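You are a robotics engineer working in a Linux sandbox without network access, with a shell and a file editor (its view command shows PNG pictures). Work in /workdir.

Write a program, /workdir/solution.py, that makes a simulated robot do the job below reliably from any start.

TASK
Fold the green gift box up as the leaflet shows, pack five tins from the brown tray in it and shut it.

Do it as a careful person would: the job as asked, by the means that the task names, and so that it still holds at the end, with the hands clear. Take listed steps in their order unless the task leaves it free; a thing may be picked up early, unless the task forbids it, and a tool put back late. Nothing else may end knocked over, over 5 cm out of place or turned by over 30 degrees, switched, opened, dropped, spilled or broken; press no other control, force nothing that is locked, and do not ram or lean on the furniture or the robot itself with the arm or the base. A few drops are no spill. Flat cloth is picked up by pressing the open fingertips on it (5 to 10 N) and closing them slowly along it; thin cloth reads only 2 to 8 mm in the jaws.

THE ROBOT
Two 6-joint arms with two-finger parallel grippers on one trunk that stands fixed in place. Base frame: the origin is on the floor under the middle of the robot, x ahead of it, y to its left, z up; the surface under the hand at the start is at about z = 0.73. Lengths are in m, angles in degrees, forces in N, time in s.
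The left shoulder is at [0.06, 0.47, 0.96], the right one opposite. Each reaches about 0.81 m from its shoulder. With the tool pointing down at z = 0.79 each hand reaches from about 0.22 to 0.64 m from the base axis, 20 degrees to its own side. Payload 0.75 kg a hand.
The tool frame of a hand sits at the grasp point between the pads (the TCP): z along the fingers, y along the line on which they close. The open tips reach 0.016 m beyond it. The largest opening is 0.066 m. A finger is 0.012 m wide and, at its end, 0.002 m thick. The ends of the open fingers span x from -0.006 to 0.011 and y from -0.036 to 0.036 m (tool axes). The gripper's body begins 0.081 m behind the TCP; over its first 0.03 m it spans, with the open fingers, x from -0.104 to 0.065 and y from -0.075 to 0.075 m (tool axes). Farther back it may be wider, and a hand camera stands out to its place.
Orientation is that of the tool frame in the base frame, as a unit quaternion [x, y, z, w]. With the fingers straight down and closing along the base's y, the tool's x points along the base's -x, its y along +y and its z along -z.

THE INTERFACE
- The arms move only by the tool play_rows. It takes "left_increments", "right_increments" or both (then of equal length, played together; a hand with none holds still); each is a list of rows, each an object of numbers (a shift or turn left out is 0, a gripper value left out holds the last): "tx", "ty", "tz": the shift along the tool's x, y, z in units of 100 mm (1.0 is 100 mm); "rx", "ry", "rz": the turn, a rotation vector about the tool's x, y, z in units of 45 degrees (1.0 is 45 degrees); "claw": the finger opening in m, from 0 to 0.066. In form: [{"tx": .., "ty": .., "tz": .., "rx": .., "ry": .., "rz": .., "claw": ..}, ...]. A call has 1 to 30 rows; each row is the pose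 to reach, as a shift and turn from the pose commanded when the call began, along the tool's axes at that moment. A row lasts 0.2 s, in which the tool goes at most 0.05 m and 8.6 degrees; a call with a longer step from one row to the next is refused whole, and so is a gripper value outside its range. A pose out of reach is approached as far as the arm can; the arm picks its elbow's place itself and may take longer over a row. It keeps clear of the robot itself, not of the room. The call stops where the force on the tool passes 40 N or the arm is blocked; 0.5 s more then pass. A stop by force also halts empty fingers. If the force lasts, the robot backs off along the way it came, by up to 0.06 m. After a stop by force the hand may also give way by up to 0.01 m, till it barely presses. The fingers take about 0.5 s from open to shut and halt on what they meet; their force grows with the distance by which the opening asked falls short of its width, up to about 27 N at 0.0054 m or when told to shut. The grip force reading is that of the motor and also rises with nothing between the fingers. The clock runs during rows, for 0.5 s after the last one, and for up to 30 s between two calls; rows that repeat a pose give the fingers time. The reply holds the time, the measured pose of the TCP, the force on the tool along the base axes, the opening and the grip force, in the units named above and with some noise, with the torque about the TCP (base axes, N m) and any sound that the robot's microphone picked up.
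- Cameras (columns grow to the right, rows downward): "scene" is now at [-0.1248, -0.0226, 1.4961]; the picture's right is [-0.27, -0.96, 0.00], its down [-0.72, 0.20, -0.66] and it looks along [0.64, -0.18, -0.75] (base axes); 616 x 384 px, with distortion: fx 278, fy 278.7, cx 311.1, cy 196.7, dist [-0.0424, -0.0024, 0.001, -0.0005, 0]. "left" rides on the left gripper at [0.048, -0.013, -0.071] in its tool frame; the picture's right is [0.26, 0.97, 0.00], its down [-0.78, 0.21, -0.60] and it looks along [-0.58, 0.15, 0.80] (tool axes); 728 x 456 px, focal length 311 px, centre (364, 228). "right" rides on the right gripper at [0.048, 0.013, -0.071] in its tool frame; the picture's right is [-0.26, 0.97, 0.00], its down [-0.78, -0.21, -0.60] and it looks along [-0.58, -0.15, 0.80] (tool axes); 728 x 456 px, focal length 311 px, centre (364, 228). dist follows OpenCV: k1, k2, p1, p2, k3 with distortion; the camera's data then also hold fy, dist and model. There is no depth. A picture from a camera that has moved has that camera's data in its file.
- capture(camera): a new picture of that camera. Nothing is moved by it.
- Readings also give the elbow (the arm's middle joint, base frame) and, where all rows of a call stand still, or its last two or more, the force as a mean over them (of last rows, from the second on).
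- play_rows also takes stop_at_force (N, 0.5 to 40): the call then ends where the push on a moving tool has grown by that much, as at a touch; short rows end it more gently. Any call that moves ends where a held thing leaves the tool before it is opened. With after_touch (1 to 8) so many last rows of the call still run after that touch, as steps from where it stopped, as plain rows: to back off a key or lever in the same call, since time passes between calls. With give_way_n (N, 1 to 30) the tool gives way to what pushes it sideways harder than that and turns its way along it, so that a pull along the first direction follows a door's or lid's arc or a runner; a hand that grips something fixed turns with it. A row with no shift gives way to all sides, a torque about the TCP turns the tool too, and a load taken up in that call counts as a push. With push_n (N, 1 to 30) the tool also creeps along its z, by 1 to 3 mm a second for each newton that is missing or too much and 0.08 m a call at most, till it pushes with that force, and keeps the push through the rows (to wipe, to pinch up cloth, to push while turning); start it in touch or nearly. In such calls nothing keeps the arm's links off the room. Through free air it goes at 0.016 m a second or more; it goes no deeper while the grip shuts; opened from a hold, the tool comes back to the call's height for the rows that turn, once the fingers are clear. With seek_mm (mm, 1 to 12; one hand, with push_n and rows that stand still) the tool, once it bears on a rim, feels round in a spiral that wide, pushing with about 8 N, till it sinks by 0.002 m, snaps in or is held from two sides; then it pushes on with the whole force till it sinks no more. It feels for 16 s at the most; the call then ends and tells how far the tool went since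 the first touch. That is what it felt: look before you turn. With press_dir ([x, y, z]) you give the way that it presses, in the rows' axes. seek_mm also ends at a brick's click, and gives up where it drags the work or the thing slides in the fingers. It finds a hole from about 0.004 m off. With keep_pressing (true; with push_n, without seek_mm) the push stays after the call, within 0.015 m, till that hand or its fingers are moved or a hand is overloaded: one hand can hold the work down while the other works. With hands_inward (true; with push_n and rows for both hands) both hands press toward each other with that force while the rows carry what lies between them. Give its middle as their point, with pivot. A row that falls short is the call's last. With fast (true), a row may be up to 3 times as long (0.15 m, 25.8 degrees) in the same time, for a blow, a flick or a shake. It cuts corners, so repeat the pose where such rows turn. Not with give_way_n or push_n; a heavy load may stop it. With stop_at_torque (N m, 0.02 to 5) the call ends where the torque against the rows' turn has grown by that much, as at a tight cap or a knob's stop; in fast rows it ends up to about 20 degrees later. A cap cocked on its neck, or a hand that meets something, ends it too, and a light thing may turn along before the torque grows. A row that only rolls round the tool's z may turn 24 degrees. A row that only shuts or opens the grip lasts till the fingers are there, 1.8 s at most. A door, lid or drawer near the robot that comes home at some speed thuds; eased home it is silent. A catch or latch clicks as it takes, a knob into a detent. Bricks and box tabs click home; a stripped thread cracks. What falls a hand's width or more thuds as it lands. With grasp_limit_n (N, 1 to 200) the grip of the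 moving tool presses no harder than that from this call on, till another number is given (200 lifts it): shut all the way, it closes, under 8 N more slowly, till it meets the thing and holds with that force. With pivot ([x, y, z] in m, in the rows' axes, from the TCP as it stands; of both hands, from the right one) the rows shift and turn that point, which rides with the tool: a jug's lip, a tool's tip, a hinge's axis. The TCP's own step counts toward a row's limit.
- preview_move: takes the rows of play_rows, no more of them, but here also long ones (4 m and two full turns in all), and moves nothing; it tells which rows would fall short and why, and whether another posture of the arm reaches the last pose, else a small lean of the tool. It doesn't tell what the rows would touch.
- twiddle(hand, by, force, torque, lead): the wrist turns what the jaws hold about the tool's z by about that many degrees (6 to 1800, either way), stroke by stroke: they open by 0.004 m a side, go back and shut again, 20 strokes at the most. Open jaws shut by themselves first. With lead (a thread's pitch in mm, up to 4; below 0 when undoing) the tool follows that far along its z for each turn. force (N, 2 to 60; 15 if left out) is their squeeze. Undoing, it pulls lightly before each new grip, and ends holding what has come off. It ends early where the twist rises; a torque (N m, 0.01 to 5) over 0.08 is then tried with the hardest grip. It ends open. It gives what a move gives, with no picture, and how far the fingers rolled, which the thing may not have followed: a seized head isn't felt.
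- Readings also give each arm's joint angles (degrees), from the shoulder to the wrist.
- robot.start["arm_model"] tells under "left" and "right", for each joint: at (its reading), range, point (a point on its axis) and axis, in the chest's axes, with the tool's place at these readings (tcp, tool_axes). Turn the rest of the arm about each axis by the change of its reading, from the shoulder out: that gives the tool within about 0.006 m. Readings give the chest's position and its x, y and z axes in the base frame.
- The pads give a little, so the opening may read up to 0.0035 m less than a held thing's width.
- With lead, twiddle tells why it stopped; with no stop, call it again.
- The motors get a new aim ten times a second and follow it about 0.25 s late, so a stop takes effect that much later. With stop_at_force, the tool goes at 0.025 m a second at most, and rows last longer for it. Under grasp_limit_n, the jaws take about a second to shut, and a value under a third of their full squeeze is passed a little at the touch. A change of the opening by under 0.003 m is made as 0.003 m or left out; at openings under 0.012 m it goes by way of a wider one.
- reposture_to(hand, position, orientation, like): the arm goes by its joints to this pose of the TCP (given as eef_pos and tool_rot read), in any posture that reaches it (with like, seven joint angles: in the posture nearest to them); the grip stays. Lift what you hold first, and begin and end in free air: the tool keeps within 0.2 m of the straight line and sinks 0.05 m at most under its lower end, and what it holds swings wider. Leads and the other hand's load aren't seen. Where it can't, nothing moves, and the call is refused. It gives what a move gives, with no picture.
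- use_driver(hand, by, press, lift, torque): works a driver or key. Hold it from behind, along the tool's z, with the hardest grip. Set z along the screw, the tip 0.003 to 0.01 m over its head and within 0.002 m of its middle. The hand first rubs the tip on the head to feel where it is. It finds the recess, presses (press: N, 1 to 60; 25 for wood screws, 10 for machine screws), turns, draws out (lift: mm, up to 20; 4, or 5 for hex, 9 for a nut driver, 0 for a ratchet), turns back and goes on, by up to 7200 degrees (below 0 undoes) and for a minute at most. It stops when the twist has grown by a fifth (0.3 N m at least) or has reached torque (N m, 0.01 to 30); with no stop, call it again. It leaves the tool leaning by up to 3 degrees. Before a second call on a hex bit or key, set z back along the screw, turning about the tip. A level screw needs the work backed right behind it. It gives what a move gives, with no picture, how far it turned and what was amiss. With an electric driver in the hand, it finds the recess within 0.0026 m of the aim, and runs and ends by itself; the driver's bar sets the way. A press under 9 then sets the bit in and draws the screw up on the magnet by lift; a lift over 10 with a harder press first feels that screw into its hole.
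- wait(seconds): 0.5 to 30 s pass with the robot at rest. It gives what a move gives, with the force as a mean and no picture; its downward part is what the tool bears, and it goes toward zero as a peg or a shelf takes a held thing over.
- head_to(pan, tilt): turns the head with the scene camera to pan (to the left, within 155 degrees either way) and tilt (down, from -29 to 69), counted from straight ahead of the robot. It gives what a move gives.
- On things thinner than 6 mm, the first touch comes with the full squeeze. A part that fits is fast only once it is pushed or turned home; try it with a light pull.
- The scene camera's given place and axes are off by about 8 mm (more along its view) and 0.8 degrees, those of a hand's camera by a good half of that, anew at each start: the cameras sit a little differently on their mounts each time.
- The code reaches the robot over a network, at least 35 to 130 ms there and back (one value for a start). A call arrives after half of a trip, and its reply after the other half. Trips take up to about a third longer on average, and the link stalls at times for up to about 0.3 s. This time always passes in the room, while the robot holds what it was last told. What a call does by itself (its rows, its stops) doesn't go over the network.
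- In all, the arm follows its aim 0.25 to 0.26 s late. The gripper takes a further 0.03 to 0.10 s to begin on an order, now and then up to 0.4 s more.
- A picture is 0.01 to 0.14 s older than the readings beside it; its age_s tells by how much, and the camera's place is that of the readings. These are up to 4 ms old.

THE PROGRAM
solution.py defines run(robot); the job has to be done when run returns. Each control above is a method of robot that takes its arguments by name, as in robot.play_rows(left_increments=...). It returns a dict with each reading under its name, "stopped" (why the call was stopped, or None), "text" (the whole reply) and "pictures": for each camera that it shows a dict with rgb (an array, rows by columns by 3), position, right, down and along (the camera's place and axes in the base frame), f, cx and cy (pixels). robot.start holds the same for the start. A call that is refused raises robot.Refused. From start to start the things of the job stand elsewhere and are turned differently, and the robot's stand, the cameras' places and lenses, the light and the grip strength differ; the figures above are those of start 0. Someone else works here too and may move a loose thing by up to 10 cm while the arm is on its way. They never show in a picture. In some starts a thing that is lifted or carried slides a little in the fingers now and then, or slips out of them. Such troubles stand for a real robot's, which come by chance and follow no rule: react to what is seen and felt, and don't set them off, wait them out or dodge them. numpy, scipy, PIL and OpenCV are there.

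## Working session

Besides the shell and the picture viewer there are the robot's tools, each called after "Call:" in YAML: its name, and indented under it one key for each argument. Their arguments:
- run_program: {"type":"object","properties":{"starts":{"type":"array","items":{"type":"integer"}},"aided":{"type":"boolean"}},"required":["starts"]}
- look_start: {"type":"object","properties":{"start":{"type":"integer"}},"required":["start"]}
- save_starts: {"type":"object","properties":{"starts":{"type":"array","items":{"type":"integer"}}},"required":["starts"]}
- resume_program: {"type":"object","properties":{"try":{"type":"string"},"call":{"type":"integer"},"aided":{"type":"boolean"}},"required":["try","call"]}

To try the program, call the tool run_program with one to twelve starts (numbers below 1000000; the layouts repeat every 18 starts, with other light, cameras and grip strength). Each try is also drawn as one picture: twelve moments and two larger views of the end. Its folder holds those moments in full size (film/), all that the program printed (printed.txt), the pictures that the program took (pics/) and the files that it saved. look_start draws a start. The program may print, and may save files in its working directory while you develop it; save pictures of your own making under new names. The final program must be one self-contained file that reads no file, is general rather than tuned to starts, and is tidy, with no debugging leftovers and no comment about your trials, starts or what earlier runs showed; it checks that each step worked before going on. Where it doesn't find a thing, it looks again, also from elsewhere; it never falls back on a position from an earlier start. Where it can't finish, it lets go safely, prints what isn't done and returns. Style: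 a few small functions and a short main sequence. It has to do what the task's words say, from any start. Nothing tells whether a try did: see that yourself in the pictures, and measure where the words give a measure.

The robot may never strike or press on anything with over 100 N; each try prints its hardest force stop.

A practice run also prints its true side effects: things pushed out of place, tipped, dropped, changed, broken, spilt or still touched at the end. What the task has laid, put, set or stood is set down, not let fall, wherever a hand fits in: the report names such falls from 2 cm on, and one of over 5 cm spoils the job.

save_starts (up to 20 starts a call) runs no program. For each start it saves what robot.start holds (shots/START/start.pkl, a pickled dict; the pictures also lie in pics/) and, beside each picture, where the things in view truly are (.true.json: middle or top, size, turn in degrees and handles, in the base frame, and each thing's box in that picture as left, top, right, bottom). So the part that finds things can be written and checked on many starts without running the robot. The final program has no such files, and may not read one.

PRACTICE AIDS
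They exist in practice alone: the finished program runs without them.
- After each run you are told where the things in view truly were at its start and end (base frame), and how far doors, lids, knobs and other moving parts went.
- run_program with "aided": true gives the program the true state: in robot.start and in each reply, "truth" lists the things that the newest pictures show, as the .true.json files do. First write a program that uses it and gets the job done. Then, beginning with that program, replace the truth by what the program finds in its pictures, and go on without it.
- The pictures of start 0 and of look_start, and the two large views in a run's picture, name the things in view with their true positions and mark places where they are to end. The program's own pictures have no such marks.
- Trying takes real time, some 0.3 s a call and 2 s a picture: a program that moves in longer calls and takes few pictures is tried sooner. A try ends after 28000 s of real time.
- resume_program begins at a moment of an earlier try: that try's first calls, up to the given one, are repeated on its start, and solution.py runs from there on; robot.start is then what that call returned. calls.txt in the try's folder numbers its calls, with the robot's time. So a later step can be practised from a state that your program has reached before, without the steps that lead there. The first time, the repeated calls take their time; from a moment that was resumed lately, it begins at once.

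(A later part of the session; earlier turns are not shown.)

View /workdir/tmp/a.jpg

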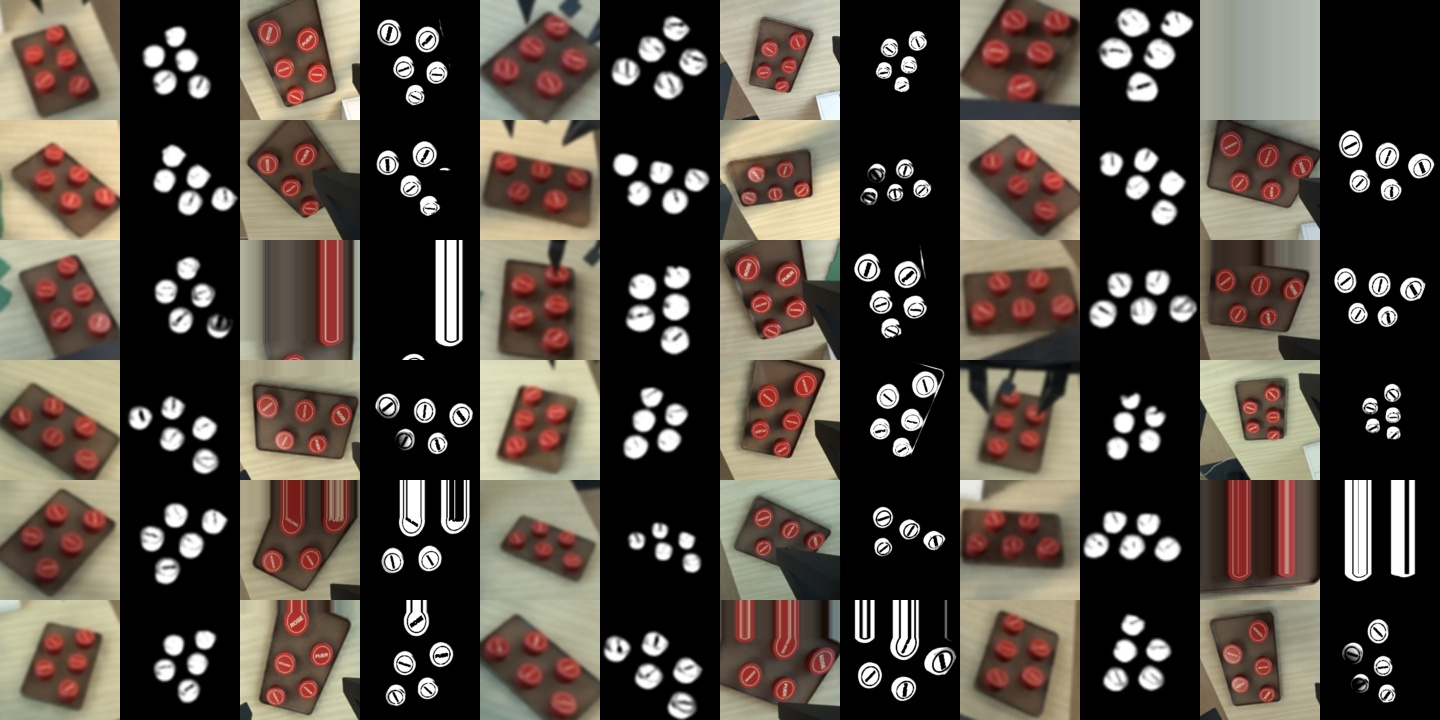

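```bash
cd /workdir && wc -l src/*.py dev/harness.py && cat src/a_core.py src/b_vision.py
```

```text
  333 src/a_core.py
  172 src/b_vision.py
  165 src/c_box.py
  186 src/d_room.py
  431 src/e_steps.py
   77 src/f_lid.py
   35 src/g_tins.py
   22 src/h_setup.py
  102 dev/harness.py
 1523 total
"""Folds a mailer box, packs five tins into it and shuts it.

Lengths are in mm and angles in degrees; joint angles alone are in radians. Poses are 4x4 matrices.
A hand's pose is that of the point midway between the ends of its fingers.
"""
from contextlib import suppress
from itertools import product

import cv2
import numpy as np
from scipy.ndimage import map_coordinates
from scipy.optimize import minimize
from scipy.spatial.transform import Rotation

TABLE = 730.0
DEG = np.pi / 180


class Failed(Exception):
    """A step of the job could not be done."""


class Slipped(Failed):
    """A move ended because something left the fingers."""


# ---------------------------------------------------------------- geometry

def shift(x=0.0, y=0.0, z=0.0):
    pose = np.eye(4)
    pose[:3, 3] = x, y, z
    return pose


def turn(x=0.0, y=0.0, z=0.0):
    pose = np.eye(4)
    pose[:3, :3] = cv2.Rodrigues(np.array([x, y, z]) * DEG)[0]
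    return pose


def nudge(six):
    return shift(*six[:3]) @ turn(*six[3:])


inv = np.linalg.inv
norm = np.linalg.norm


def apply(pose, points):
    moved = np.asarray(points, float) @ np.swapaxes(pose[..., :3, :3], -1, -2)
    return moved + (pose[:3, 3] if pose.ndim == 2 else pose[..., None, :3, 3])


def between(a, b):
    """Shift and rotation vector that lead from pose a to pose b, in the outer axes."""
    return np.r_[b[:3, 3] - a[:3, 3], Rotation.from_matrix(b[:3, :3] @ a[:3, :3].T).as_rotvec() / DEG]


def blend(a, b, share):
    step = between(a, b) * share
    pose = turn(*step[3:]) @ a
    pose[:3, 3] = a[:3, 3] + step[:3]
    return pose


def steps(a, b, mm, degrees):
    step = between(a, b)
    return max(1, int(np.ceil(max(norm(step[:3]) / mm, norm(step[3:]) / degrees))))


# ---------------------------------------------------------------- the arms

LINKS = [(0, 0, 0), (59.55, 0, 300), (0, 0, 200), (0, 0, 100), (0, 0, 105), (0, 0, 95)]
AXES = [2, 1, 1, 2, 1, 2]
MASSES = np.array([0, 1.0, 0.32, 0.41, 0.12, 0.75])
LIMITS = np.array([[-175, -104, 2, -175, -105, -175], [175, 70, 178, 175, 126, 175]]) * DEG
STIFFNESS = np.array([43, 265, 227, 50, 50, 10])
FINGER_ENDS = shift(3, 0, 16)
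# Spread of an arm's errors: joint zeros, sag per load, link lengths, its stand, its camera's mount.
ARM_SPREAD = np.r_[np.array([1, 0.7, 0.7, 2.5, 2, 3]) * DEG, np.array([0.01, 0.04, 0.08, 0.3, 0.2, 1]) * DEG,
                   1.5, 1.5, 10, 10, 4, 0.5, 0.5, 1, 5, 5, 8, 0.5, 0.5, 0.5]


def chain(q, stretch=(0, 0)):
    """Hand pose, joint places and joint axes, counted from the shoulder."""
    axes, places, rot, at = [], [], np.eye(3), np.zeros(3)
    for angle, axis, link, extra in zip(q, AXES, LINKS, (0, *stretch, 0, 0, 0)):
        c, s = np.cos(angle), np.sin(angle)
        axes.append(rot[:, axis])
        places.append(at)
        rot = rot @ ([[c, -s, 0], [s, c, 0], [0, 0, 1]] if axis == 2 else [[c, 0, s], [0, 1, 0], [-s, 0, c]])
        at = at + rot @ link + rot[:, 2] * extra
    pose = shift(*at)
    pose[:3, :3] = rot
    return pose @ FINGER_ENDS, np.array(places), np.array(axes)


def jacobian(q):
    pose, places, axes = chain(q)
    return np.vstack([np.cross(axes, pose[:3, 3] - places).T, axes.T / DEG])


def weight_torques(q):
    _, places, axes = chain(q)
    middles = (places + np.vstack([places[1:], places[5]])) / 2
    levers = np.cumsum((middles * MASSES[:, None])[::-1], 0)[::-1] - places * np.cumsum(MASSES[::-1])[::-1, None]
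    return 9.81e-3 * (levers[:, 0] * axes[:, 1] - levers[:, 1] * axes[:, 0])


class Arm:
    """One arm, with a model of its errors and of how its soft joints trail their aims."""

    def __init__(self, name, reading):
        self.name = name
        self.side = 1 if name == "left" else -1
        self.shoulder = shift(60, 470 * self.side, 960)
        self.errors = np.zeros(len(ARM_SPREAD))
        self.read(reading)
        self.goal = self.q
        self.aim = self.nominal(self.q)
        self.claw = self.width
        self.way = np.zeros(6)
        self.astray = False
        self.mount = shift(44.8, -12.8 * self.side, -86.7) @ turn(z=165.1 * self.side) @ turn(y=36.64) @ turn(z=-90)
        # Lag of each joint, in degrees, per term of lag_terms; refined by a Kalman filter as the arm moves.
        self.lag = np.array([[0, 0, 0.18, 0], [0, -0.06, 0.1, 0.11], [0, 0.03, 0.15, 0.11],
                             [0, 0, 0.25, 0], [0, 0, 0.23, 0], [0, 0, 0.22, 0]])
        self.lag_spread = np.array([np.diag(s) ** 2 for s in (
            [0.1, 0, 0.05, 0], [0.2, 0.06, 0.1, 0.03], [0.2, 0.1, 0.1, 0.04],
            [0.3, 1, 0.06, 0.1], [0.3, 1, 0.06, 0.1], [0.3, 1, 0.06, 0])])

    def read(self, reading):
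        """Takes the joints from the reading, refined by the more finely given tool pose."""
        flip = -self.side
        q = np.delete(reading[self.name + "_joint angles"], 2) * DEG * [flip, 1, 1, flip, 1, flip]
        tool = shift(*np.multiply(reading[self.name + "_eef_pos"], 1000))
        tool[:3, :3] = Rotation.from_quat(reading[self.name + "_tool_rot"]).as_matrix()
        miss = between(self.nominal(q), tool @ FINGER_ENDS)
        self.q = q + np.linalg.lstsq(np.vstack([jacobian(q), np.eye(6) * 2 / DEG]), np.r_[miss, np.zeros(6)])[0]
        self.width = reading[self.name + "_width"] * 1000
        self.force = np.array(reading[self.name + "_contact_force"])

    def holds(self):
        return self.width > 0.8

    def nominal(self, q):
        return self.shoulder @ chain(q)[0]

    def pose(self, q=None, errors=None):
        """Where the hand truly is."""
        q = self.q if q is None else q
        e = self.errors if errors is None else errors
        return self.shoulder @ nudge(e[14:20]) @ chain(q + e[:6] + e[6:12] * weight_torques(q), e[12:14])[0]

    def camera_mount(self, errors=None):
        e = self.errors if errors is None else errors
        return shift(*e[20:23]) @ self.mount @ turn(*e[23:])

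    def solve(self, pose, near=None):
        """Joints that put the hand at the pose, with the wrist bent as it is at near; None where there are none."""
        q = self.solve_nominal(pose, near)
        wanted = pose
        for _ in range(4):
            true = self.solve_nominal(wanted, q)
            q = true - self.errors[:6] - self.errors[6:12] * weight_torques(q)
            wanted = pose @ inv(self.pose(q)) @ self.nominal(true)
        inside = np.all((q > LIMITS[0] + 2 * DEG) & (q < LIMITS[1] - 2 * DEG))
        return q if inside and norm(between(self.pose(q), pose)) < 1 else None

    def solve_nominal(self, pose, near):
        return min(self.postures(pose)[0], key=lambda q: abs(q[3] - (0 if near is None else near[3])))

    def postures(self, poses):
        """The joints of a faultless arm for the poses, for both ways of bending the wrist, and the reach to spare."""
        local = inv(self.shoulder) @ poses @ inv(FINGER_ENDS)
        x, y, z = np.moveaxis(local[..., :3, 3] - 200 * local[..., :3, 2], -1, 0)
        upper, crook = np.hypot(59.55, 300), np.arctan2(59.55, 300)
        far = np.sqrt(x * x + y * y + z * z)
        span = far.clip(50, 600)
        waist = np.arctan2(y, x)
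        shoulder = np.arctan2(np.hypot(x, y), z) - np.arccos((upper**2 + span**2 - 300**2) / (2 * upper * span)) - crook
        elbow = np.arccos((span**2 - upper**2 - 300**2) / (600 * upper)) + crook
        rot = np.moveaxis(local, (-2, -1), (0, 1))
        out, across = np.cos(waist) * rot[0] + np.sin(waist) * rot[1], np.cos(waist) * rot[1] - np.sin(waist) * rot[0]
        c, s = np.cos(shoulder + elbow), np.sin(shoulder + elbow)
        down, along = c * out - s * rot[2], s * out + c * rot[2]
        return np.array([np.stack([waist, shoulder, elbow, np.arctan2(way * across[2], way * down[2]),
                                   way * np.arccos(along[2].clip(-1, 1)), np.arctan2(way * along[1], -way * along[0])], -1)
                         for way in (1, -1)]), 600 - far

    def joint_path(self, a, b):
        count = max(steps(self.pose(a), self.pose(b), 35, 7), int(abs(a - b).max() / DEG / 7))
        return np.linspace(a, b, count + 1)[1:]

    @staticmethod
    def lag_terms(q, way, relief=0.0):
        load = weight_torques(q)
        return np.stack([np.ones(6), load, way, way * abs(load + relief)], 1)

    def aims(self, path, force):
        """The poses to command so that the joints come to follow the path while the hand exerts the force."""
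        aims = []
        for q in path:
            self.way = np.clip(self.way + (q - self.goal) / (0.05 * DEG), -1, 1)
            relief = -force @ jacobian(q)[:3] / 1000
            way = self.way * np.where(self.way * relief > 1, 0.3, 1)
            lag = (self.lag * self.lag_terms(q, way, relief)).sum(1) * DEG
            aims.append(self.nominal(q + lag - relief / STIFFNESS))
            self.goal = q
        return aims

    def wanting(self):
        """The force that would take the hand from where it is to its goal."""
        levers = jacobian(self.q)[:3]
        return np.linalg.solve(levers / STIFFNESS @ levers.T / 1000 + 0.5 * np.eye(3), levers @ (self.goal - self.q))

    def learn(self, before):
        """Learns the lag from the joints that have just moved freely."""
        lags = (self.solve_nominal(self.aim, self.q) - self.q) / DEG
        for j, terms in enumerate(self.lag_terms(self.q, self.way)):
            if (self.q[j] - before[j]) * self.way[j] > 0.15 * DEG and abs(lags[j]) < 4:
                self.lag_spread[j][0, 0] += 0.05**2
                gain = self.lag_spread[j] @ terms / (terms @ self.lag_spread[j] @ terms + 0.2**2)
                self.lag[j] += gain * (lags[j] - self.lag[j] @ terms)
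                self.lag_spread[j] -= np.outer(gain, terms @ self.lag_spread[j])


class Rig:
    """The robot: both arms and the cameras."""

    def __init__(self, robot):
        self.robot = robot
        self.left, self.right = self.arms = Arm("left", robot.start), Arm("right", robot.start)
        self.head_errors = np.zeros(6)
        self.clicks = 0

    def play(self, arm, path, claws=None, free=True, press=0.0, push=(0, 0), **options):
        """Leads the arm along a path of joint angles, one a row, pressing down and pushing sideways (newtons)."""
        rows, last, claw = [], arm.aim, arm.claw
        for aim, wanted in zip(arm.aims(path, np.array([*push[:2], -press])), claws or [claw] * len(path)):
            claw = claw if abs(wanted - claw) < 3 and 0.1 < wanted < 65.9 else wanted
            count = steps(last, aim, 44, 8.3)
            rows += [(blend(last, aim, (i + 1) / count), claw) for i in range(count)]
            last = aim
        before = arm.q
        for first in range(0, len(rows), 30):
            part = rows[first:first + 30]
            moves = [between(np.eye(4), FINGER_ENDS @ inv(arm.aim) @ aim @ inv(FINGER_ENDS)) for aim, _ in part]
            increments = [dict(zip(("tx", "ty", "tz", "rx", "ry", "rz"), np.r_[move[:3] / 100, move[3:] / 45].tolist()))
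                          for move in moves]
            for row, (_, claw) in zip(increments, part):
                if claw != arm.claw:
                    row["claw"], arm.claw = min(float(claw) / 1000, 0.066), claw
            self.reply = self.robot.play_rows(**{arm.name + "_increments": increments}, **options)
            arm.aim = part[-1][0]
            self.check(arm)
        if free and not press and not arm.astray:
            arm.learn(before)

    def read(self):
        for arm in self.arms:
            arm.read(self.reply)
        self.clicks += sum(line.count("click") for line in self.reply["text"].splitlines() if line.startswith("heard"))

    def check(self, arm):
        """Takes in the reply to a move of that arm. A stop leaves both arms aiming at where they are."""
        self.read()
        why = self.reply["stopped"]
        if why:
            for each in self.arms:
                each.goal, each.aim = each.q, each.nominal(each.q)
            arm.claw = arm.width
            raise (Slipped if "left the tool" in why else Failed)(f"the {arm.name} arm: {why}")
        if "out of reach" in self.reply["text"]:
            arm.aim = arm.nominal(arm.q + arm.solve_nominal(arm.aim, arm.q) - arm.goal)
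            arm.goal, arm.astray = arm.q, True
            raise Failed(f"the {arm.name} arm fell short")

    def move(self, arm, *poses, claw=None, pace=8, free=True, **options):
        """Moves the hand straight from pose to pose, pace mm a row. A pose may be a pair with an opening."""
        path, claws, q, last = [], [], arm.goal, arm.pose(arm.goal)
        opening = arm.claw if claw is None else claw
        for pose in poses:
            pose, wanted = pose if isinstance(pose, tuple) else (pose, opening)
            count = steps(last, pose, pace, min(pace * 0.75, 6))
            for share in np.arange(1, count + 1) / count:
                q, before = arm.solve(blend(last, pose, share), q), q
                if q is None:
                    raise Failed(f"the {arm.name} hand cannot reach {pose[:3, 3].round()}")
                rows = 1 + int(abs(q - before).max() / DEG / 10)
                path.extend(np.linspace(before, q, rows + 1)[1:])
                claws += [opening + (wanted - opening) * share] * rows
            last, opening = pose, wanted
        self.play(arm, path, claws, free, **options)

    def swing(self, arm, goal, claw=None):
        """Turns the joints straight to the goal.

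        Rows cannot lead the wrist past its straight posture, nor an arm whose aim is not known exactly.
        """
        path = list(arm.joint_path(arm.q, goal))
        if arm.astray or min(abs(q[4]) for q in path) < 12 * DEG:
            tool, flip = arm.nominal(goal) @ inv(FINGER_ENDS), -arm.side
            with suppress(self.robot.Refused):
                self.reply = self.robot.reposture_to(
                    hand=arm.name, position=(tool[:3, 3] / 1000).tolist(),
                    orientation=Rotation.from_matrix(tool[:3, :3]).as_quat().tolist(),
                    like=np.insert(goal * [flip, 1, 1, flip, 1, flip] / DEG, 2, 0).tolist())
                arm.goal, arm.aim, arm.astray, path = goal, arm.nominal(goal), False, []
                self.check(arm)
        self.play(arm, path + [goal], [arm.claw if claw is None else claw] * (len(path) + 1))

    def settle(self, arm, pose, within=1.3, tries=3):
        """Corrects the hand until it rests at the pose."""
        for _ in range(tries):
            if norm(between(arm.pose(), pose)[:3]) < within:
                return
            arm.goal = arm.q
            self.play(arm, [arm.solve(pose, arm.q)] * 2)

    def wait(self, seconds):
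        if seconds:
            self.reply = self.robot.wait(seconds=float(seconds))
            self.read()

    def look(self, arm=None):
        """A picture from that arm's camera, or else from the head's."""
        name = arm.name if arm else "scene"
        view = View(self.robot.capture(camera=name)["pictures"][name])
        view.pose = arm.pose() @ arm.camera_mount() if arm else view.pose @ nudge(self.head_errors)
        return view


# ---------------------------------------------------------------- pictures

class View:
    """A picture with its camera."""

    def __init__(self, picture):
        self.rgb = cv2.GaussianBlur(np.asarray(picture["rgb"], np.float32), (0, 0), 0.8)
        self.pose = shift(*np.multiply(picture["position"], 1000))
        self.pose[:3, :3] = Rotation.from_matrix(np.c_[picture["right"], picture["down"], picture["along"]]).as_matrix()
        self.focal = np.array([picture["f"], picture.get("fy", picture["f"])])
        self.centre = np.array([picture["cx"], picture["cy"]]) - 0.5
        self.dist = np.array(picture.get("dist", np.zeros(5)), float)
        r, g, b = self.rgb.transpose(2, 0, 1)
        self.green = np.clip(np.minimum((g - r) / (g + r + 12) / 0.2, (g - b) / (g + b + 12) / 0.04 + 0.3), 0, 1)
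        self.red = np.clip(((r - g) / (g + r + 12) - 0.22) / 0.16, 0, 1) * (b < 0.7 * r)
        # For or against card at each pixel; what is dark may be a hand that hides it.
        self.vote = self.green - (1 - self.green) * np.clip((r - 70) / 30, 0, 1)
        self.card = self.vote[::2, ::2].copy()

    def project(self, points, pose=None):
        local = apply(inv(self.pose if pose is None else pose), points)
        flat = np.clip(local[..., :2] / np.maximum(local[..., 2:], 1), -1.5, 1.5)
        square = (flat**2).sum(-1, keepdims=True)
        k1, k2, p1, p2, k3 = self.dist
        radial = 1 + square * (k1 + square * (k2 + square * k3)) + 2 * (flat @ [p2, p1])[..., None]
        return (flat * radial + square * [p2, p1]) * self.focal + self.centre

    def sample(self, image, pixels):
        return map_coordinates(image, [pixels[..., 1], pixels[..., 0]], order=1, cval=np.nan)

    def from_above(self, image, xs, ys, z):
        """The image as a map of the level plane at height z; rows go with x and columns with y."""
        pixels = self.project(np.stack(np.meshgrid(xs, ys, [z], indexing="ij"), -1)[:, :, 0]).astype(np.float32)
        return cv2.remap(image.astype(np.float32), pixels[..., 0], pixels[..., 1], cv2.INTER_LINEAR)

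    def find_edges(self, points, along, reach, pose=None, dark=False):
        """Looks across the given edges for the border of the green card, or of a dark finger.

        The card lies to the right of the way along. Gives which were found, their pixels and their normals.
        """
        pixels = self.project(points, pose)
        normals = (self.project(points + along * 0.1, pose) - pixels)[:, ::-1] * [-1, 1]
        normals /= norm(normals, axis=1, keepdims=True) + 1e-12
        offsets = np.arange(-reach - 3, reach + 3.1, 0.5)
        lines = pixels[:, None] + normals[:, None] * offsets[:, None]
        r, g, green = (self.sample(image, lines) for image in (self.rgb[..., 0], self.rgb[..., 1], self.green))
        if dark:
            rise, fits = np.gradient(g, axis=1), g[:, 10:] > 1.3 * g[:, :-10]
        else:
            rise = np.gradient(r - g, axis=1)
            fits = (green[:, :-10] > 0.6) & (green[:, 10:] < 0.35) & (r[:, 10:] > 1.2 * r[:, :-10])
        rise = np.nan_to_num(rise).clip(0)
        score = rise[:, 5:-5] * fits * np.exp(-0.5 * (offsets[5:-5] / reach) ** 2)
        weights = rise**2 * (abs(offsets - offsets[5:-5][score.argmax(1), None]) < 2.6) + 1e-12
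        offset = weights @ offsets / weights.sum(1) + 0.2
        return score.max(1) > 0.5, pixels + normals * offset[:, None], normals


def fit(model, guess, spread, reaches, start=None):
    """Adjusts parameters until the model's edges lie on those in the pictures.

    model(parameters) lists (view, camera pose, edge points, edge directions, dark).
    Gives the parameters and, for each entry of that list, which points were found close by.
    """
    guess, spread = np.asarray(guess, float), np.asarray(spread, float)
    x = np.zeros(len(guess)) if start is None else (start - guess) / spread

    def misses(x):
        return [((view.project(points, pose) - pixels) * normals).sum(1)
                for (view, pose, points, _, _), (_, pixels, normals) in zip(model(guess + x * spread), found)]

    for reach in reaches:
        found = [view.find_edges(points, along() if callable(along) else along, reach, pose, dark)
                 for view, pose, points, along, dark in model(guess + x * spread)]
        seen = np.concatenate([each[0] for each in found])
        miss = np.concatenate(misses(x))[seen]
        slopes = np.array([(np.concatenate(misses(x + 1e-3 * e))[seen] - miss) / 1e-3 for e in np.eye(len(x))])
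        step = np.zeros(len(x))
        for scale in reach * np.array([1, 0.5, 0.3, 0.2, 0.2, 0.2]):
            weighted = slopes / (1 + ((miss + step @ slopes) / scale) ** 2) / max(1, reach / 4) ** 2
            step = -np.linalg.solve(weighted @ slopes.T + np.eye(len(x)), weighted @ miss + x)
        x = x + step
    return guess + x * spread, [each[0] & (abs(miss) < 1.2) for each, miss in zip(found, misses(x))]


def edge_points(corners, gap=4.0, closed=True):
    """Points along the longer sides of a polygon, with the sides' directions."""
    corners = np.asarray(corners, float)
    points, along = [np.zeros((0, 3))], [np.zeros((0, 3))]
    for a, b in list(zip(corners, np.roll(corners, -1, 0)))[:None if closed else -1]:
        length = norm(b - a)
        if length > 9:
            points.append(a + np.linspace(2.5, length - 2.5, int(length / gap))[:, None] * (b - a) / length)
            along.append(np.tile((b - a) / length, (len(points[-1]), 1)))
    return np.vstack(points), np.vstack(along)


def join(parts):
    return tuple(np.vstack(each) for each in zip(*parts))


def mirrored(half):
    return half + [(-u, v) for u, v in half[::-1]]


# The flat blank, from the middle of its bottom: u across it, v towards the lid.
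CARD = 3.0
OUTLINE = mirrored([(30, -196), (31, -199), (64, -199), (65, -196), (80.4, -196), (83.3, -148.5), (89, -148),
                    (124, -148), (134, -128), (134, -89), (136, -89), (136, 89), (134, 89), (134, 125), (124, 145),
                    (90, 145), (82.9, 146.3), (99.1, 154.8), (112.4, 171.9), (123.5, 193.2), (123.5, 290.8),
                    (82.8, 306.7), (82.3, 314), (76.8, 314), (65.2, 355.2)])
SLOTS = [[(u, -83), (u + 36, -83), (u + 36, -87.3), (u, -87.3)] for u in (30, -66)]
BLANK_EDGES = join(edge_points([(u, v, CARD) for u, v in polygon]) for polygon in (OUTLINE, *SLOTS))
FINGER = np.array([(-19.4, 36.9, -40), (-5, 32.85, 0), (5, 32.85, 0), (5, 35, 0), (11, 48.1, -30)])
FINGER_EDGES = join(edge_points(corners, 1.5, closed=False) for corners in (FINGER[::-1], FINGER * [1, -1, 1]))


def on_table(x, y, yaw):
    """The pose, or poses, of something that lies on the table."""
    c, s = np.cos(yaw * DEG), np.sin(yaw * DEG)
    cells = np.broadcast_arrays(c, -s, 0, x, s, c, 0, y, 0, 0, 1, TABLE, 0, 0, 0, 1)
    return np.stack(cells, -1).reshape(*np.shape(yaw), 4, 4)


def search_blank(view):
    """Rough x, y and yaw of the flat blank, and the share of it that shows."""
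    cell = 5.0
    xs, ys = np.arange(-250, 1050, cell), np.arange(-800, 1000, cell)
    chart = view.from_above(view.vote, xs, ys, TABLE + CARD)
    best = (0, None)
    for yaw in range(-180, 180, 3):
        corners = apply(turn(z=yaw), [(u, v, 0) for u, v in OUTLINE])[:, 1::-1] / cell + 80
        shape = cv2.fillPoly(np.zeros((161, 161), np.float32), [corners.round().astype(np.int32)], 1)
        scores = cv2.matchTemplate(chart, 2 * shape - cv2.dilate(shape, np.ones((9, 9))), cv2.TM_CCORR) / shape.sum()
        i, j = np.unravel_index(scores.argmax(), scores.shape)
        best = max(best, (scores[i, j], (xs[i + 80], ys[j + 80], yaw)), key=lambda each: each[0])
    return best[::-1]


def find_blank(rig):
    """Finds the blank with the head's camera, and that camera's errors by it."""
    view = rig.look()
    place, share = search_blank(view)
    if share < 0.5:
        return None

    def model(x):
        return [(view, inv(on_table(*x[:3])) @ view.pose @ nudge(x[3:]), *BLANK_EDGES, False)]

    x, _ = fit(model, np.r_[place, np.zeros(6)], [50, 50, 20, 4, 4, 8, 0.5, 0.5, 0.5], (10, 6, 4, 3, 3))
    rig.head_errors += x[3:]
    return x[:3]


def calibrate(arm, shots, place):
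    """Fits the arm's errors to its pictures of the blank and of its own open fingers."""
    fingers = View({**shots[0][2], "rgb": np.mean([view.rgb for _, view, _ in shots], 0)})

    def tips(x):
        return [(fingers, arm.camera_mount(np.r_[np.zeros(20), x]), *FINGER_EDGES, True)]

    def model(errors):
        mount = arm.camera_mount(errors)
        return tips(errors[20:]) + [(view, inv(on_table(*place)) @ arm.pose(q, errors) @ mount, *BLANK_EDGES, False)
                                    for q, view, _ in shots]

    mount, _ = fit(tips, np.zeros(6), ARM_SPREAD[20:], (70, 70, 50, 30, 20, 10, 5))
    arm.errors, found = fit(model, np.zeros(len(ARM_SPREAD)), ARM_SPREAD, (60, 50, 35, 20, 12, 6, 4, 3),
                            np.r_[np.zeros(20), mount])
    return [int(each.sum()) for each in found]
```

```bash
cd /workdir && cat src/c_box.py src/d_room.py
```

```text
# ---------------------------------------------------------------- the box

def panels():
    """Each panel of the blank: its parent and its corners, anticlockwise; the first two lie on its crease."""
    table = {
        "bottom": (None, [(86.5, 91.5), (-86.5, 91.5), (-86.5, -91.5), (86.5, -91.5)]),
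        "front": ("bottom", [(88, -91.5), (-88, -91.5), (-88, -141.5), (88, -141.5)]),
        "rim": ("front", [(83.5, -141.5), (-83.5, -141.5), (-83.5, -148.5), (83.5, -148.5)]),
        "lining": ("rim", [(83.3, -148.5), (-83.3, -148.5), (-80.4, -196), (80.4, -196)]),
        "back": ("bottom", [(-86.5, 91.5), (86.5, 91.5), (86.5, 141.5), (-86.5, 141.5)]),
        "lid": ("back", [(-82.3, 141.5), (82.3, 141.5), (82.3, 314), (-82.3, 314)]),
        "flap": ("lid", [(-76.8, 314), (76.8, 314), (65.2, 355.2), (-65.2, 355.2)])}
    for name, parent, corners in (
            ("side", "bottom", [(86.5, 89), (86.5, -89), (136, -89), (136, 89)]),
            ("front ear", "{} side", [(134, -88.2), (89, -88.2), (89, -148), (124, -148), (134, -128)]),
            ("back ear", "{} side", [(90, 88.2), (134, 88.2), (134, 125), (124, 145), (90, 145)]),
            ("wing", "lid", [(82.3, 306.9), (82.3, 146), (99.1, 154.8), (112.4, 171.9), (123.5, 193.2),
                             (123.5, 290.8)])):
        table["far " + name] = parent.format("far"), corners
        table["near " + name] = parent.format("near"), [(-u, v) for u, v in corners[1::-1] + corners[:1:-1]]
    return {name: (parent, np.array([(u, v, CARD / 2) for u, v in corners]))
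            for name, (parent, corners) in table.items()}


PANELS = panels()
SIDES = ["far side", "near side"]
EARS = ["near back ear", "near front ear", "far front ear", "far back ear"]
# The creases whose folds add up to a panel's slope, where there is more than its own.
CREASES = {"lining": ["front", "rim", "lining"], "lid": ["back", "lid"]}


def cut_edges(name):
    corners = PANELS[name][1]
    if name == "bottom":
        return join(edge_points([(u, v, CARD / 2) for u, v in slot], 2) for slot in SLOTS)
    return edge_points(np.roll(corners, -1, 0), 3, closed=False)


CUT_EDGES = {name: cut_edges(name) for name in PANELS}
RIMS = {name: np.vstack([np.linspace(a, b, 1 + int(norm(b - a) / 20), endpoint=False)
                         for a, b in zip(corners, np.roll(corners, -1, 0))]) for name, (_, corners) in PANELS.items()}
PLACE = ("x", "y", "yaw")


class Box:
    """Where the box lies and how far each of its creases is folded."""

    def __init__(self, place):
        self.state = {**dict(zip(PLACE, place)), **{name: 0.0 for name in PANELS}}

    def place(self):
        return np.array([self.state[name] for name in PLACE])

    def pose(self):
        return on_table(*self.place())

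    def put(self, pose):
        self.state.update(x=pose[0, 3], y=pose[1, 3], yaw=np.arctan2(pose[1, 0], pose[0, 0]) / DEG)

    def slope(self, name):
        return sum(self.state[each] for each in CREASES.get(name, [name]))

    def standing(self):
        return [name for name in SIDES if self.state[name] > 55]

    def frame(self, name, changes=()):
        """What takes the panel's points from the flat blank to where they are on the box."""
        parent, (a, b, *_) = PANELS[name]
        if parent is None:
            return np.eye(4)
        angle = dict(changes).get(name, self.state[name])
        return self.frame(parent, changes) @ shift(*a) @ turn(*(b - a) / norm(b - a) * angle) @ shift(*-a)

    def points(self):
        return np.vstack([apply(frame, RIMS[name]) for name, frame in self.frames().items()])

    def gap(self, points):
        return np.min([gap_to_block(points, frame, PANELS[name][1].min(0) - 1.5, PANELS[name][1].max(0) + 1.5)
                       for name, frame in self.frames().items()], 0)

    def frames(self, changes=()):
        """For each panel, what takes its points from the flat blank to where they are now."""
        state = {**self.state, **dict(changes)}
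        frames = {"bottom": on_table(state["x"], state["y"], state["yaw"])}
        for name, (parent, (a, b, *_)) in list(PANELS.items())[1:]:
            frames[name] = frames[parent] @ shift(*a) @ turn(*(b - a) / norm(b - a) * state[name]) @ shift(*-a)
        return frames

    def edges(self, view, frames):
        """The rims of the panels' faces towards the camera, as an entry of a model to fit."""
        eye = view.pose[:3, 3]
        facing = {name: np.tanh((apply(inv(frame), eye)[2] - CARD / 2) / 3) for name, frame in frames.items()}
        points = np.vstack([apply(frames[name], CUT_EDGES[name][0] + [0, 0, facing[name] * CARD / 2])
                            for name in PANELS])

        def directions():
            along = np.vstack([CUT_EDGES[name][1] @ frames[name][:3, :3].T * facing[name] for name in PANELS])
            for name, (_, corners) in PANELS.items():
                start, ends = apply(inv(frames[name]), eye), apply(inv(frames[name]), points)
                share = (CARD / 2 - start[2]) / (ends[:, 2] - start[2] + 1e-9)
                hits = start + share[:, None] * (ends - start)
                inside = np.cross(np.roll(corners, -1, 0) - corners, hits[:, None] - corners)[..., 2].min(1) > 0
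                along[inside & (share > 0) & (share < 1)] = 0
            return along

        return view, view.pose, points, directions, False

    def silhouette(self, view, frames):
        """The box as the view would show it, at half size."""
        pixels = view.project(np.vstack([apply(frames[name], RIMS[name]) for name in PANELS]))
        mask = np.zeros(view.card.shape, np.uint8)
        for rim in np.split(np.rint(pixels * 8).astype(np.int32), np.cumsum([len(rim) for rim in RIMS.values()])[:-1]):
            cv2.fillPoly(mask, [rim], 1, shift=4)
        return mask

    def mismatch(self, view):
        """By how many pixels, on the whole, the box's outline misses that in the view."""
        mask = self.silhouette(view, self.frames())
        inner, outer, around = cv2.erode(mask, None), cv2.dilate(mask, None), cv2.dilate(mask, np.ones((13, 13)))
        bare = cv2.morphologyEx(view.card, cv2.MORPH_CLOSE, np.ones((7, 7))) < -0.5
        wrong = (inner & bare).sum() + ((around - outer) & (view.card > 0.5)).sum()
        return 2 * (wrong + 10) / (((outer - mask) & bare).sum() + 10)

    def measure(self, views, loose=(), slid=10.0):
        """Updates the state from pictures. The creases named loose may be anywhere within the range given."""
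        def overlap(changes):
            frames = self.frames(changes)
            return sum(np.vdot(self.silhouette(view, frames).astype(np.float32), view.card)
                       * ((view.pose[2, 3] - TABLE) / 200) ** 2 for view in views)

        def support(changes):
            frames = self.frames(changes)
            return sum(view.find_edges(points, along(), 1.5)[0].sum()
                       for view, _, points, along, _ in (self.edges(view, frames) for view in views))

        def align(size):
            names = [*PLACE, *loose]
            start = np.array([self.state[name] for name in names])
            simplex = start + np.vstack([0 * start, np.diag([1, 1, 0.4] + [1.2] * len(loose))]) * size
            best = minimize(lambda x: -overlap(zip(names, x)), start, method="Nelder-Mead",
                            options={"initial_simplex": simplex, "xatol": abs(size) / 30, "fatol": np.inf})
            self.state.update(zip(names, best.x))

        def scan(score, step):
            for name, (low, high) in dict(loose).items():
                self.state[name] = max(np.arange(low, high + 1, step),
                                       key=lambda angle: score({name: angle}) - abs(angle - self.state[name]) / 20)

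        def refine(spreads):
            def model(x):
                frames = self.frames(zip(spreads, x))
                return [self.edges(view, frames) for view in views]

            x, _ = fit(model, [self.state[name] for name in spreads], list(spreads.values()), (6, 4, 3))
            self.state.update(zip(spreads, x))

        for size in (2 * slid, -2 * slid):
            align(size)
            scan(overlap, 4)
        align(6)
        refine(dict.fromkeys(PLACE, 1.5))
        scan(lambda changes: support(changes) + overlap(changes) / 40, 2)
        refine({name: 1.5 for name in self.state if self.state[name] or name in loose})


# ---------------------------------------------------------------- the room

def gap_to_block(points, frame, low, high):
    local = apply(inv(frame), points)
    outside = np.maximum(low - local, local - high)
    return norm(outside.clip(0), axis=-1) + outside.max(-1).clip(None, 0)


def grid(*axes):
    return np.stack(np.meshgrid(*axes, indexing="ij"), -1).reshape(-1, len(axes))


def find_rim(view, mask, rim, guess, span):
    """The place on the table at which the mask holds just inside a rim and not outside it, and how well."""
    place, span, even = np.array(guess, float), np.array(span, float), np.linspace(-1, 1, 31)
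    for inset in (20, 8):
        places = place + grid(even, even, even) * span
        inner, outer = (np.nan_to_num(view.sample(mask, view.project(apply(on_table(*places.T), rim(each))))).mean(1)
                        for each in (inset, -inset))
        order = np.argsort(outer - inner)[:20]
        place = places[order][abs(places[order, 2] - places[order[0], 2]) < 20].mean(0)
        span = np.array([30, 40, 15])
    return on_table(*place), (inner - outer).max()


def leaflet_rim(inset):
    corners = [(0, y * (210 - inset), z) for y, z in ((1, 200), (1, inset), (-1, inset), (-1, 200))]
    return apply(turn(y=27), edge_points(corners, 20, closed=False)[0])


def tray_rim(inset):
    corners = [(x * (67.5 - inset), y * (105 - inset), 14) for x, y in ((1, 1), (1, -1), (-1, -1), (-1, 1))]
    return edge_points(corners, 15)[0]


class Room:
    """What hands and box have to keep clear of: the robot's plate, the leaflet, the tray and other low things."""

    CELL = 4.0
    XS, YS = np.arange(100, 900, CELL), np.arange(-700, 900, CELL)

    def __init__(self, view, box):
        around = view.project(apply(box.pose(), BLANK_EDGES[0] * [1.15, 1.08, 0]))
        wood = np.log(8 + np.array([view.sample(view.rgb[..., i], around) for i in range(3)]))
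        wood = np.median(wood[:, wood[0] > np.nanmax(wood[0]) - 0.5], 1)
        r, g, b = (np.log(8 + view.rgb) - wood).transpose(2, 0, 1)
        white = np.clip((b - r) / 0.15, 0, 1) * (g > -0.6) * (1 - view.green)
        foot, self.leaflet_seen = find_rim(view, white, leaflet_rim, (620, 150, 0), (220, 400, 40))
        self.leaflet = foot @ turn(y=27)
        red = np.argwhere(view.from_above(r - g, self.XS[:140], self.YS, TABLE + 30) > 0.6)
        middle = np.median(red, 0) * self.CELL + [self.XS[0], self.YS[0]] if len(red) else (400, -200)
        self.tray, self.tray_seen = find_rim(view, np.clip(-g / 0.7, 0, 1) * (r > g), tray_rim, (*middle, 0), (50, 50, 90))
        things = (view.from_above(r - b, self.XS, self.YS, TABLE + 20) > 0.5).astype(np.uint8)
        things = cv2.morphologyEx(things, cv2.MORPH_OPEN, np.ones((5, 5)))
        self.free = cv2.distanceTransform(1 - things, cv2.DIST_L2, 5) * self.CELL

    def gap(self, points):
        cells = np.rint((points[..., :2] - [self.XS[0], self.YS[0]]) / self.CELL).astype(int)
        cells = cells.clip(0, np.array(self.free.shape) - 1)
        return np.min([np.maximum(self.free[cells[..., 0], cells[..., 1]] - 2, points[..., 2] - TABLE - 33),
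                       gap_to_block(points, np.eye(4), (-400, -700, 795), (174, 700, 843)),
                       gap_to_block(points, self.tray, (-68, -105, -50), (68, 105, 33)),
                       gap_to_block(points, self.leaflet, (0, -213, -50), (80, 213, 300))], 0)


# ---------------------------------------------------------------- planning

# Balls that fill a hand above its fingers: middle and radius.
BALLS = np.array([(-6, -63, -109, 16), (-6, 63, -109, 16), (-6, -35, -112, 19), (-6, 35, -112, 19), (-4, 0, -135, 34),
                  (-50, 0, -128, 22), (-84, 0, -126, 28), (45, 0, -98, 22), (0, 0, -175, 34), (0, 0, -60, 20),
                  (0, 0, -24, 11)])
ROOMY = 10.0


def balls(arm, q, poses):
    """Middles and radii of the balls that fill hand and forearm."""
    out, up = 59.55 * np.cos(q[..., 1]) + 300 * np.sin(q[..., 1]), 300 * np.cos(q[..., 1]) - 59.55 * np.sin(q[..., 1])
    elbow = np.stack([out * np.cos(q[..., 0]), out * np.sin(q[..., 0]), up], -1)[..., None, :] + arm.shoulder[:3, 3]
    forearm = elbow + np.linspace(0, 1, 6)[:, None] * (apply(poses, [(0, 0, -216)]) - elbow)
    return np.concatenate([apply(poses, BALLS[:, :3]), forearm], -2), np.r_[BALLS[:, 3], np.full(6, 36)]


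def filled(arm, path):
    """The same with the fingers, along a path of joint angles."""
    poses = np.array([arm.pose(q) for q in path])
    middles, radii = balls(arm, np.array(path), poses)
    fingers = apply(poses, [(0, side * (arm.width / 2 + up / 5), -up) for side in (1, -1) for up in (8, 45)])
    return np.concatenate([middles, fingers], 1), np.r_[radii, 8, 18, 8, 18]


def gap_to_other(rig, arm, points):
    other = rig.arms[arm.side > 0]
    middles, radii = filled(other, [other.q])
    return (norm(points[..., None, :] - middles[0], axis=-1) - radii).min(-1)


def leeway(rig, arm, poses, alone=True):
    """How much room arm and hand have along each series of poses, for both ways of bending the wrist.

    Counts mm of clearance or reach and degrees to a joint's limit or to a straight wrist alike.
    Gives the first joint angles too.
    """
    q, slack = arm.postures(poses)
    q = np.unwrap(q, axis=-2)
    middles, radii = balls(arm, q[0], poses)
    gap = np.minimum(rig.room.gap(middles), middles[..., 2] - TABLE + ROOMY)
    gap = gap if alone else np.minimum(gap, gap_to_other(rig, arm, middles) - 8)
    clear = np.minimum((gap - radii).min(-1), slack - 5)
    limit = np.minimum(q - LIMITS[0], LIMITS[1] - q).min(-1) / DEG - 12
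    bend = q[..., 4] * np.exp(1j * q[..., 3]) / DEG
    straight = abs(np.linspace(bend[..., :-1], bend[..., 1:], 7)).min((0, -1)) - 13
    return np.minimum(np.minimum(limit, clear).min(-1), straight), q[..., 0, :]


def room_for(rig, arm, ways):
    return leeway(rig, arm, rig.box.pose() @ np.array(list(ways.values())))[0].max()


def choose(rig, arm, ways):
    """Of several ways, each a list of poses on the box, the first of the roomiest, and the joints that begin it."""
    room, first = leeway(rig, arm, rig.box.pose() @ np.array(list(ways.values())), alone=False)
    score = room.clip(None, 2 * ROOMY) + room.clip(None, ROOMY) * 3 - np.linspace(0, 8, len(ways))
    best = np.unravel_index((score - 2 * abs(first - arm.q).max(-1)).argmax(), score.shape)
    if room[best] < -6:
        raise Failed(f"the {arm.name} hand has no room")
    return list(ways)[best[1]], first[best]


def best_place(rig, tasks):
    """The nearest place for the box at which each task, an arm and its ways, has room; None if it has already."""
    def room_at(places):
        frames = on_table(*places.T)[:, None, None]
        return np.min([leeway(rig, arm, frames @ np.array(list(ways.values())))[0].max((0, 2)) for arm, ways in tasks], 0)

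    here = rig.box.place()
    room = room_at(here[None])[0]
    if room > 0.4 * ROOMY:
        return None
    outline = apply(inv(rig.box.pose()), rig.box.points())
    turns = np.linspace(-1, 1, 7) if rig.box.standing() else [0]
    best = np.array([395, 200, 0 if rig.box.standing() else here[2]])
    for span, count in (((68, 150, 30), 9), ((12, 27, 7.5), 7)):
        places = best + grid(*[np.linspace(-1, 1, count)] * 2, turns) * span
        clear = np.min([rig.room.gap(apply(on_table(*(places + share * (here - places)).T), outline)).min(1) + share * 16
                        for share in (0, 0.5)], 0) - 6
        places, clear = places[clear >= min(0, clear.max())], clear[clear >= min(0, clear.max())]
        rooms = np.minimum(room_at(places), clear)
        index = (rooms.clip(None, 1.8 * ROOMY) - norm((places - here) * [1, 1, 3], axis=1) / 40).argmax()
        best = places[index]
    return best if rooms[index] > room + 3 else None


def path_clearance(rig, arm, path):
    """The least gap at each point of a path of joint angles, to room, table, box and the other arm."""
    middles, radii = filled(arm, path)
    gaps = rig.room.gap(middles), rig.box.gap(middles), middles[..., 2] - TABLE, gap_to_other(rig, arm, middles)
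    return (np.min(gaps, 0) - radii).min(1)


def travel(rig, arm, pose, near=None, claw=None):
    """Takes the hand through free air to the pose, by way of higher places if something is in the way."""
    goal = arm.solve(pose, near)
    if goal is None:
        raise Failed(f"the {arm.name} hand cannot reach {pose[:3, 3].round()}")
    enough = min(25, path_clearance(rig, arm, [arm.q, goal]).min() - 2)
    best = (-np.inf, None)
    for lift, aside in ((0, 0), (8, 0), (18, 0), (15, 20), (32, 0), (30, 45), (15, -20)):
        change = np.array([aside * arm.side, -lift, 0, 0, 0, 0]) * DEG
        stops = [arm.q, arm.q + change, goal + change, goal] if lift else [arm.q, goal]
        path = np.vstack([arm.joint_path(a, b) for a, b in zip(stops, stops[1:])])
        best = max(best, (path_clearance(rig, arm, path).min(), stops), key=lambda each: each[0])
        if best[0] >= enough:
            break
    for stop in best[1][1:]:
        rig.swing(arm, stop, claw)


def parked(arm):
    return hand(330, 560 * arm.side, 1020, -30 * arm.side)


def park(rig, arm):
    if steps(arm.pose(), parked(arm), 40, 15) > 1:
        travel(rig, arm, parked(arm), claw=66)
```

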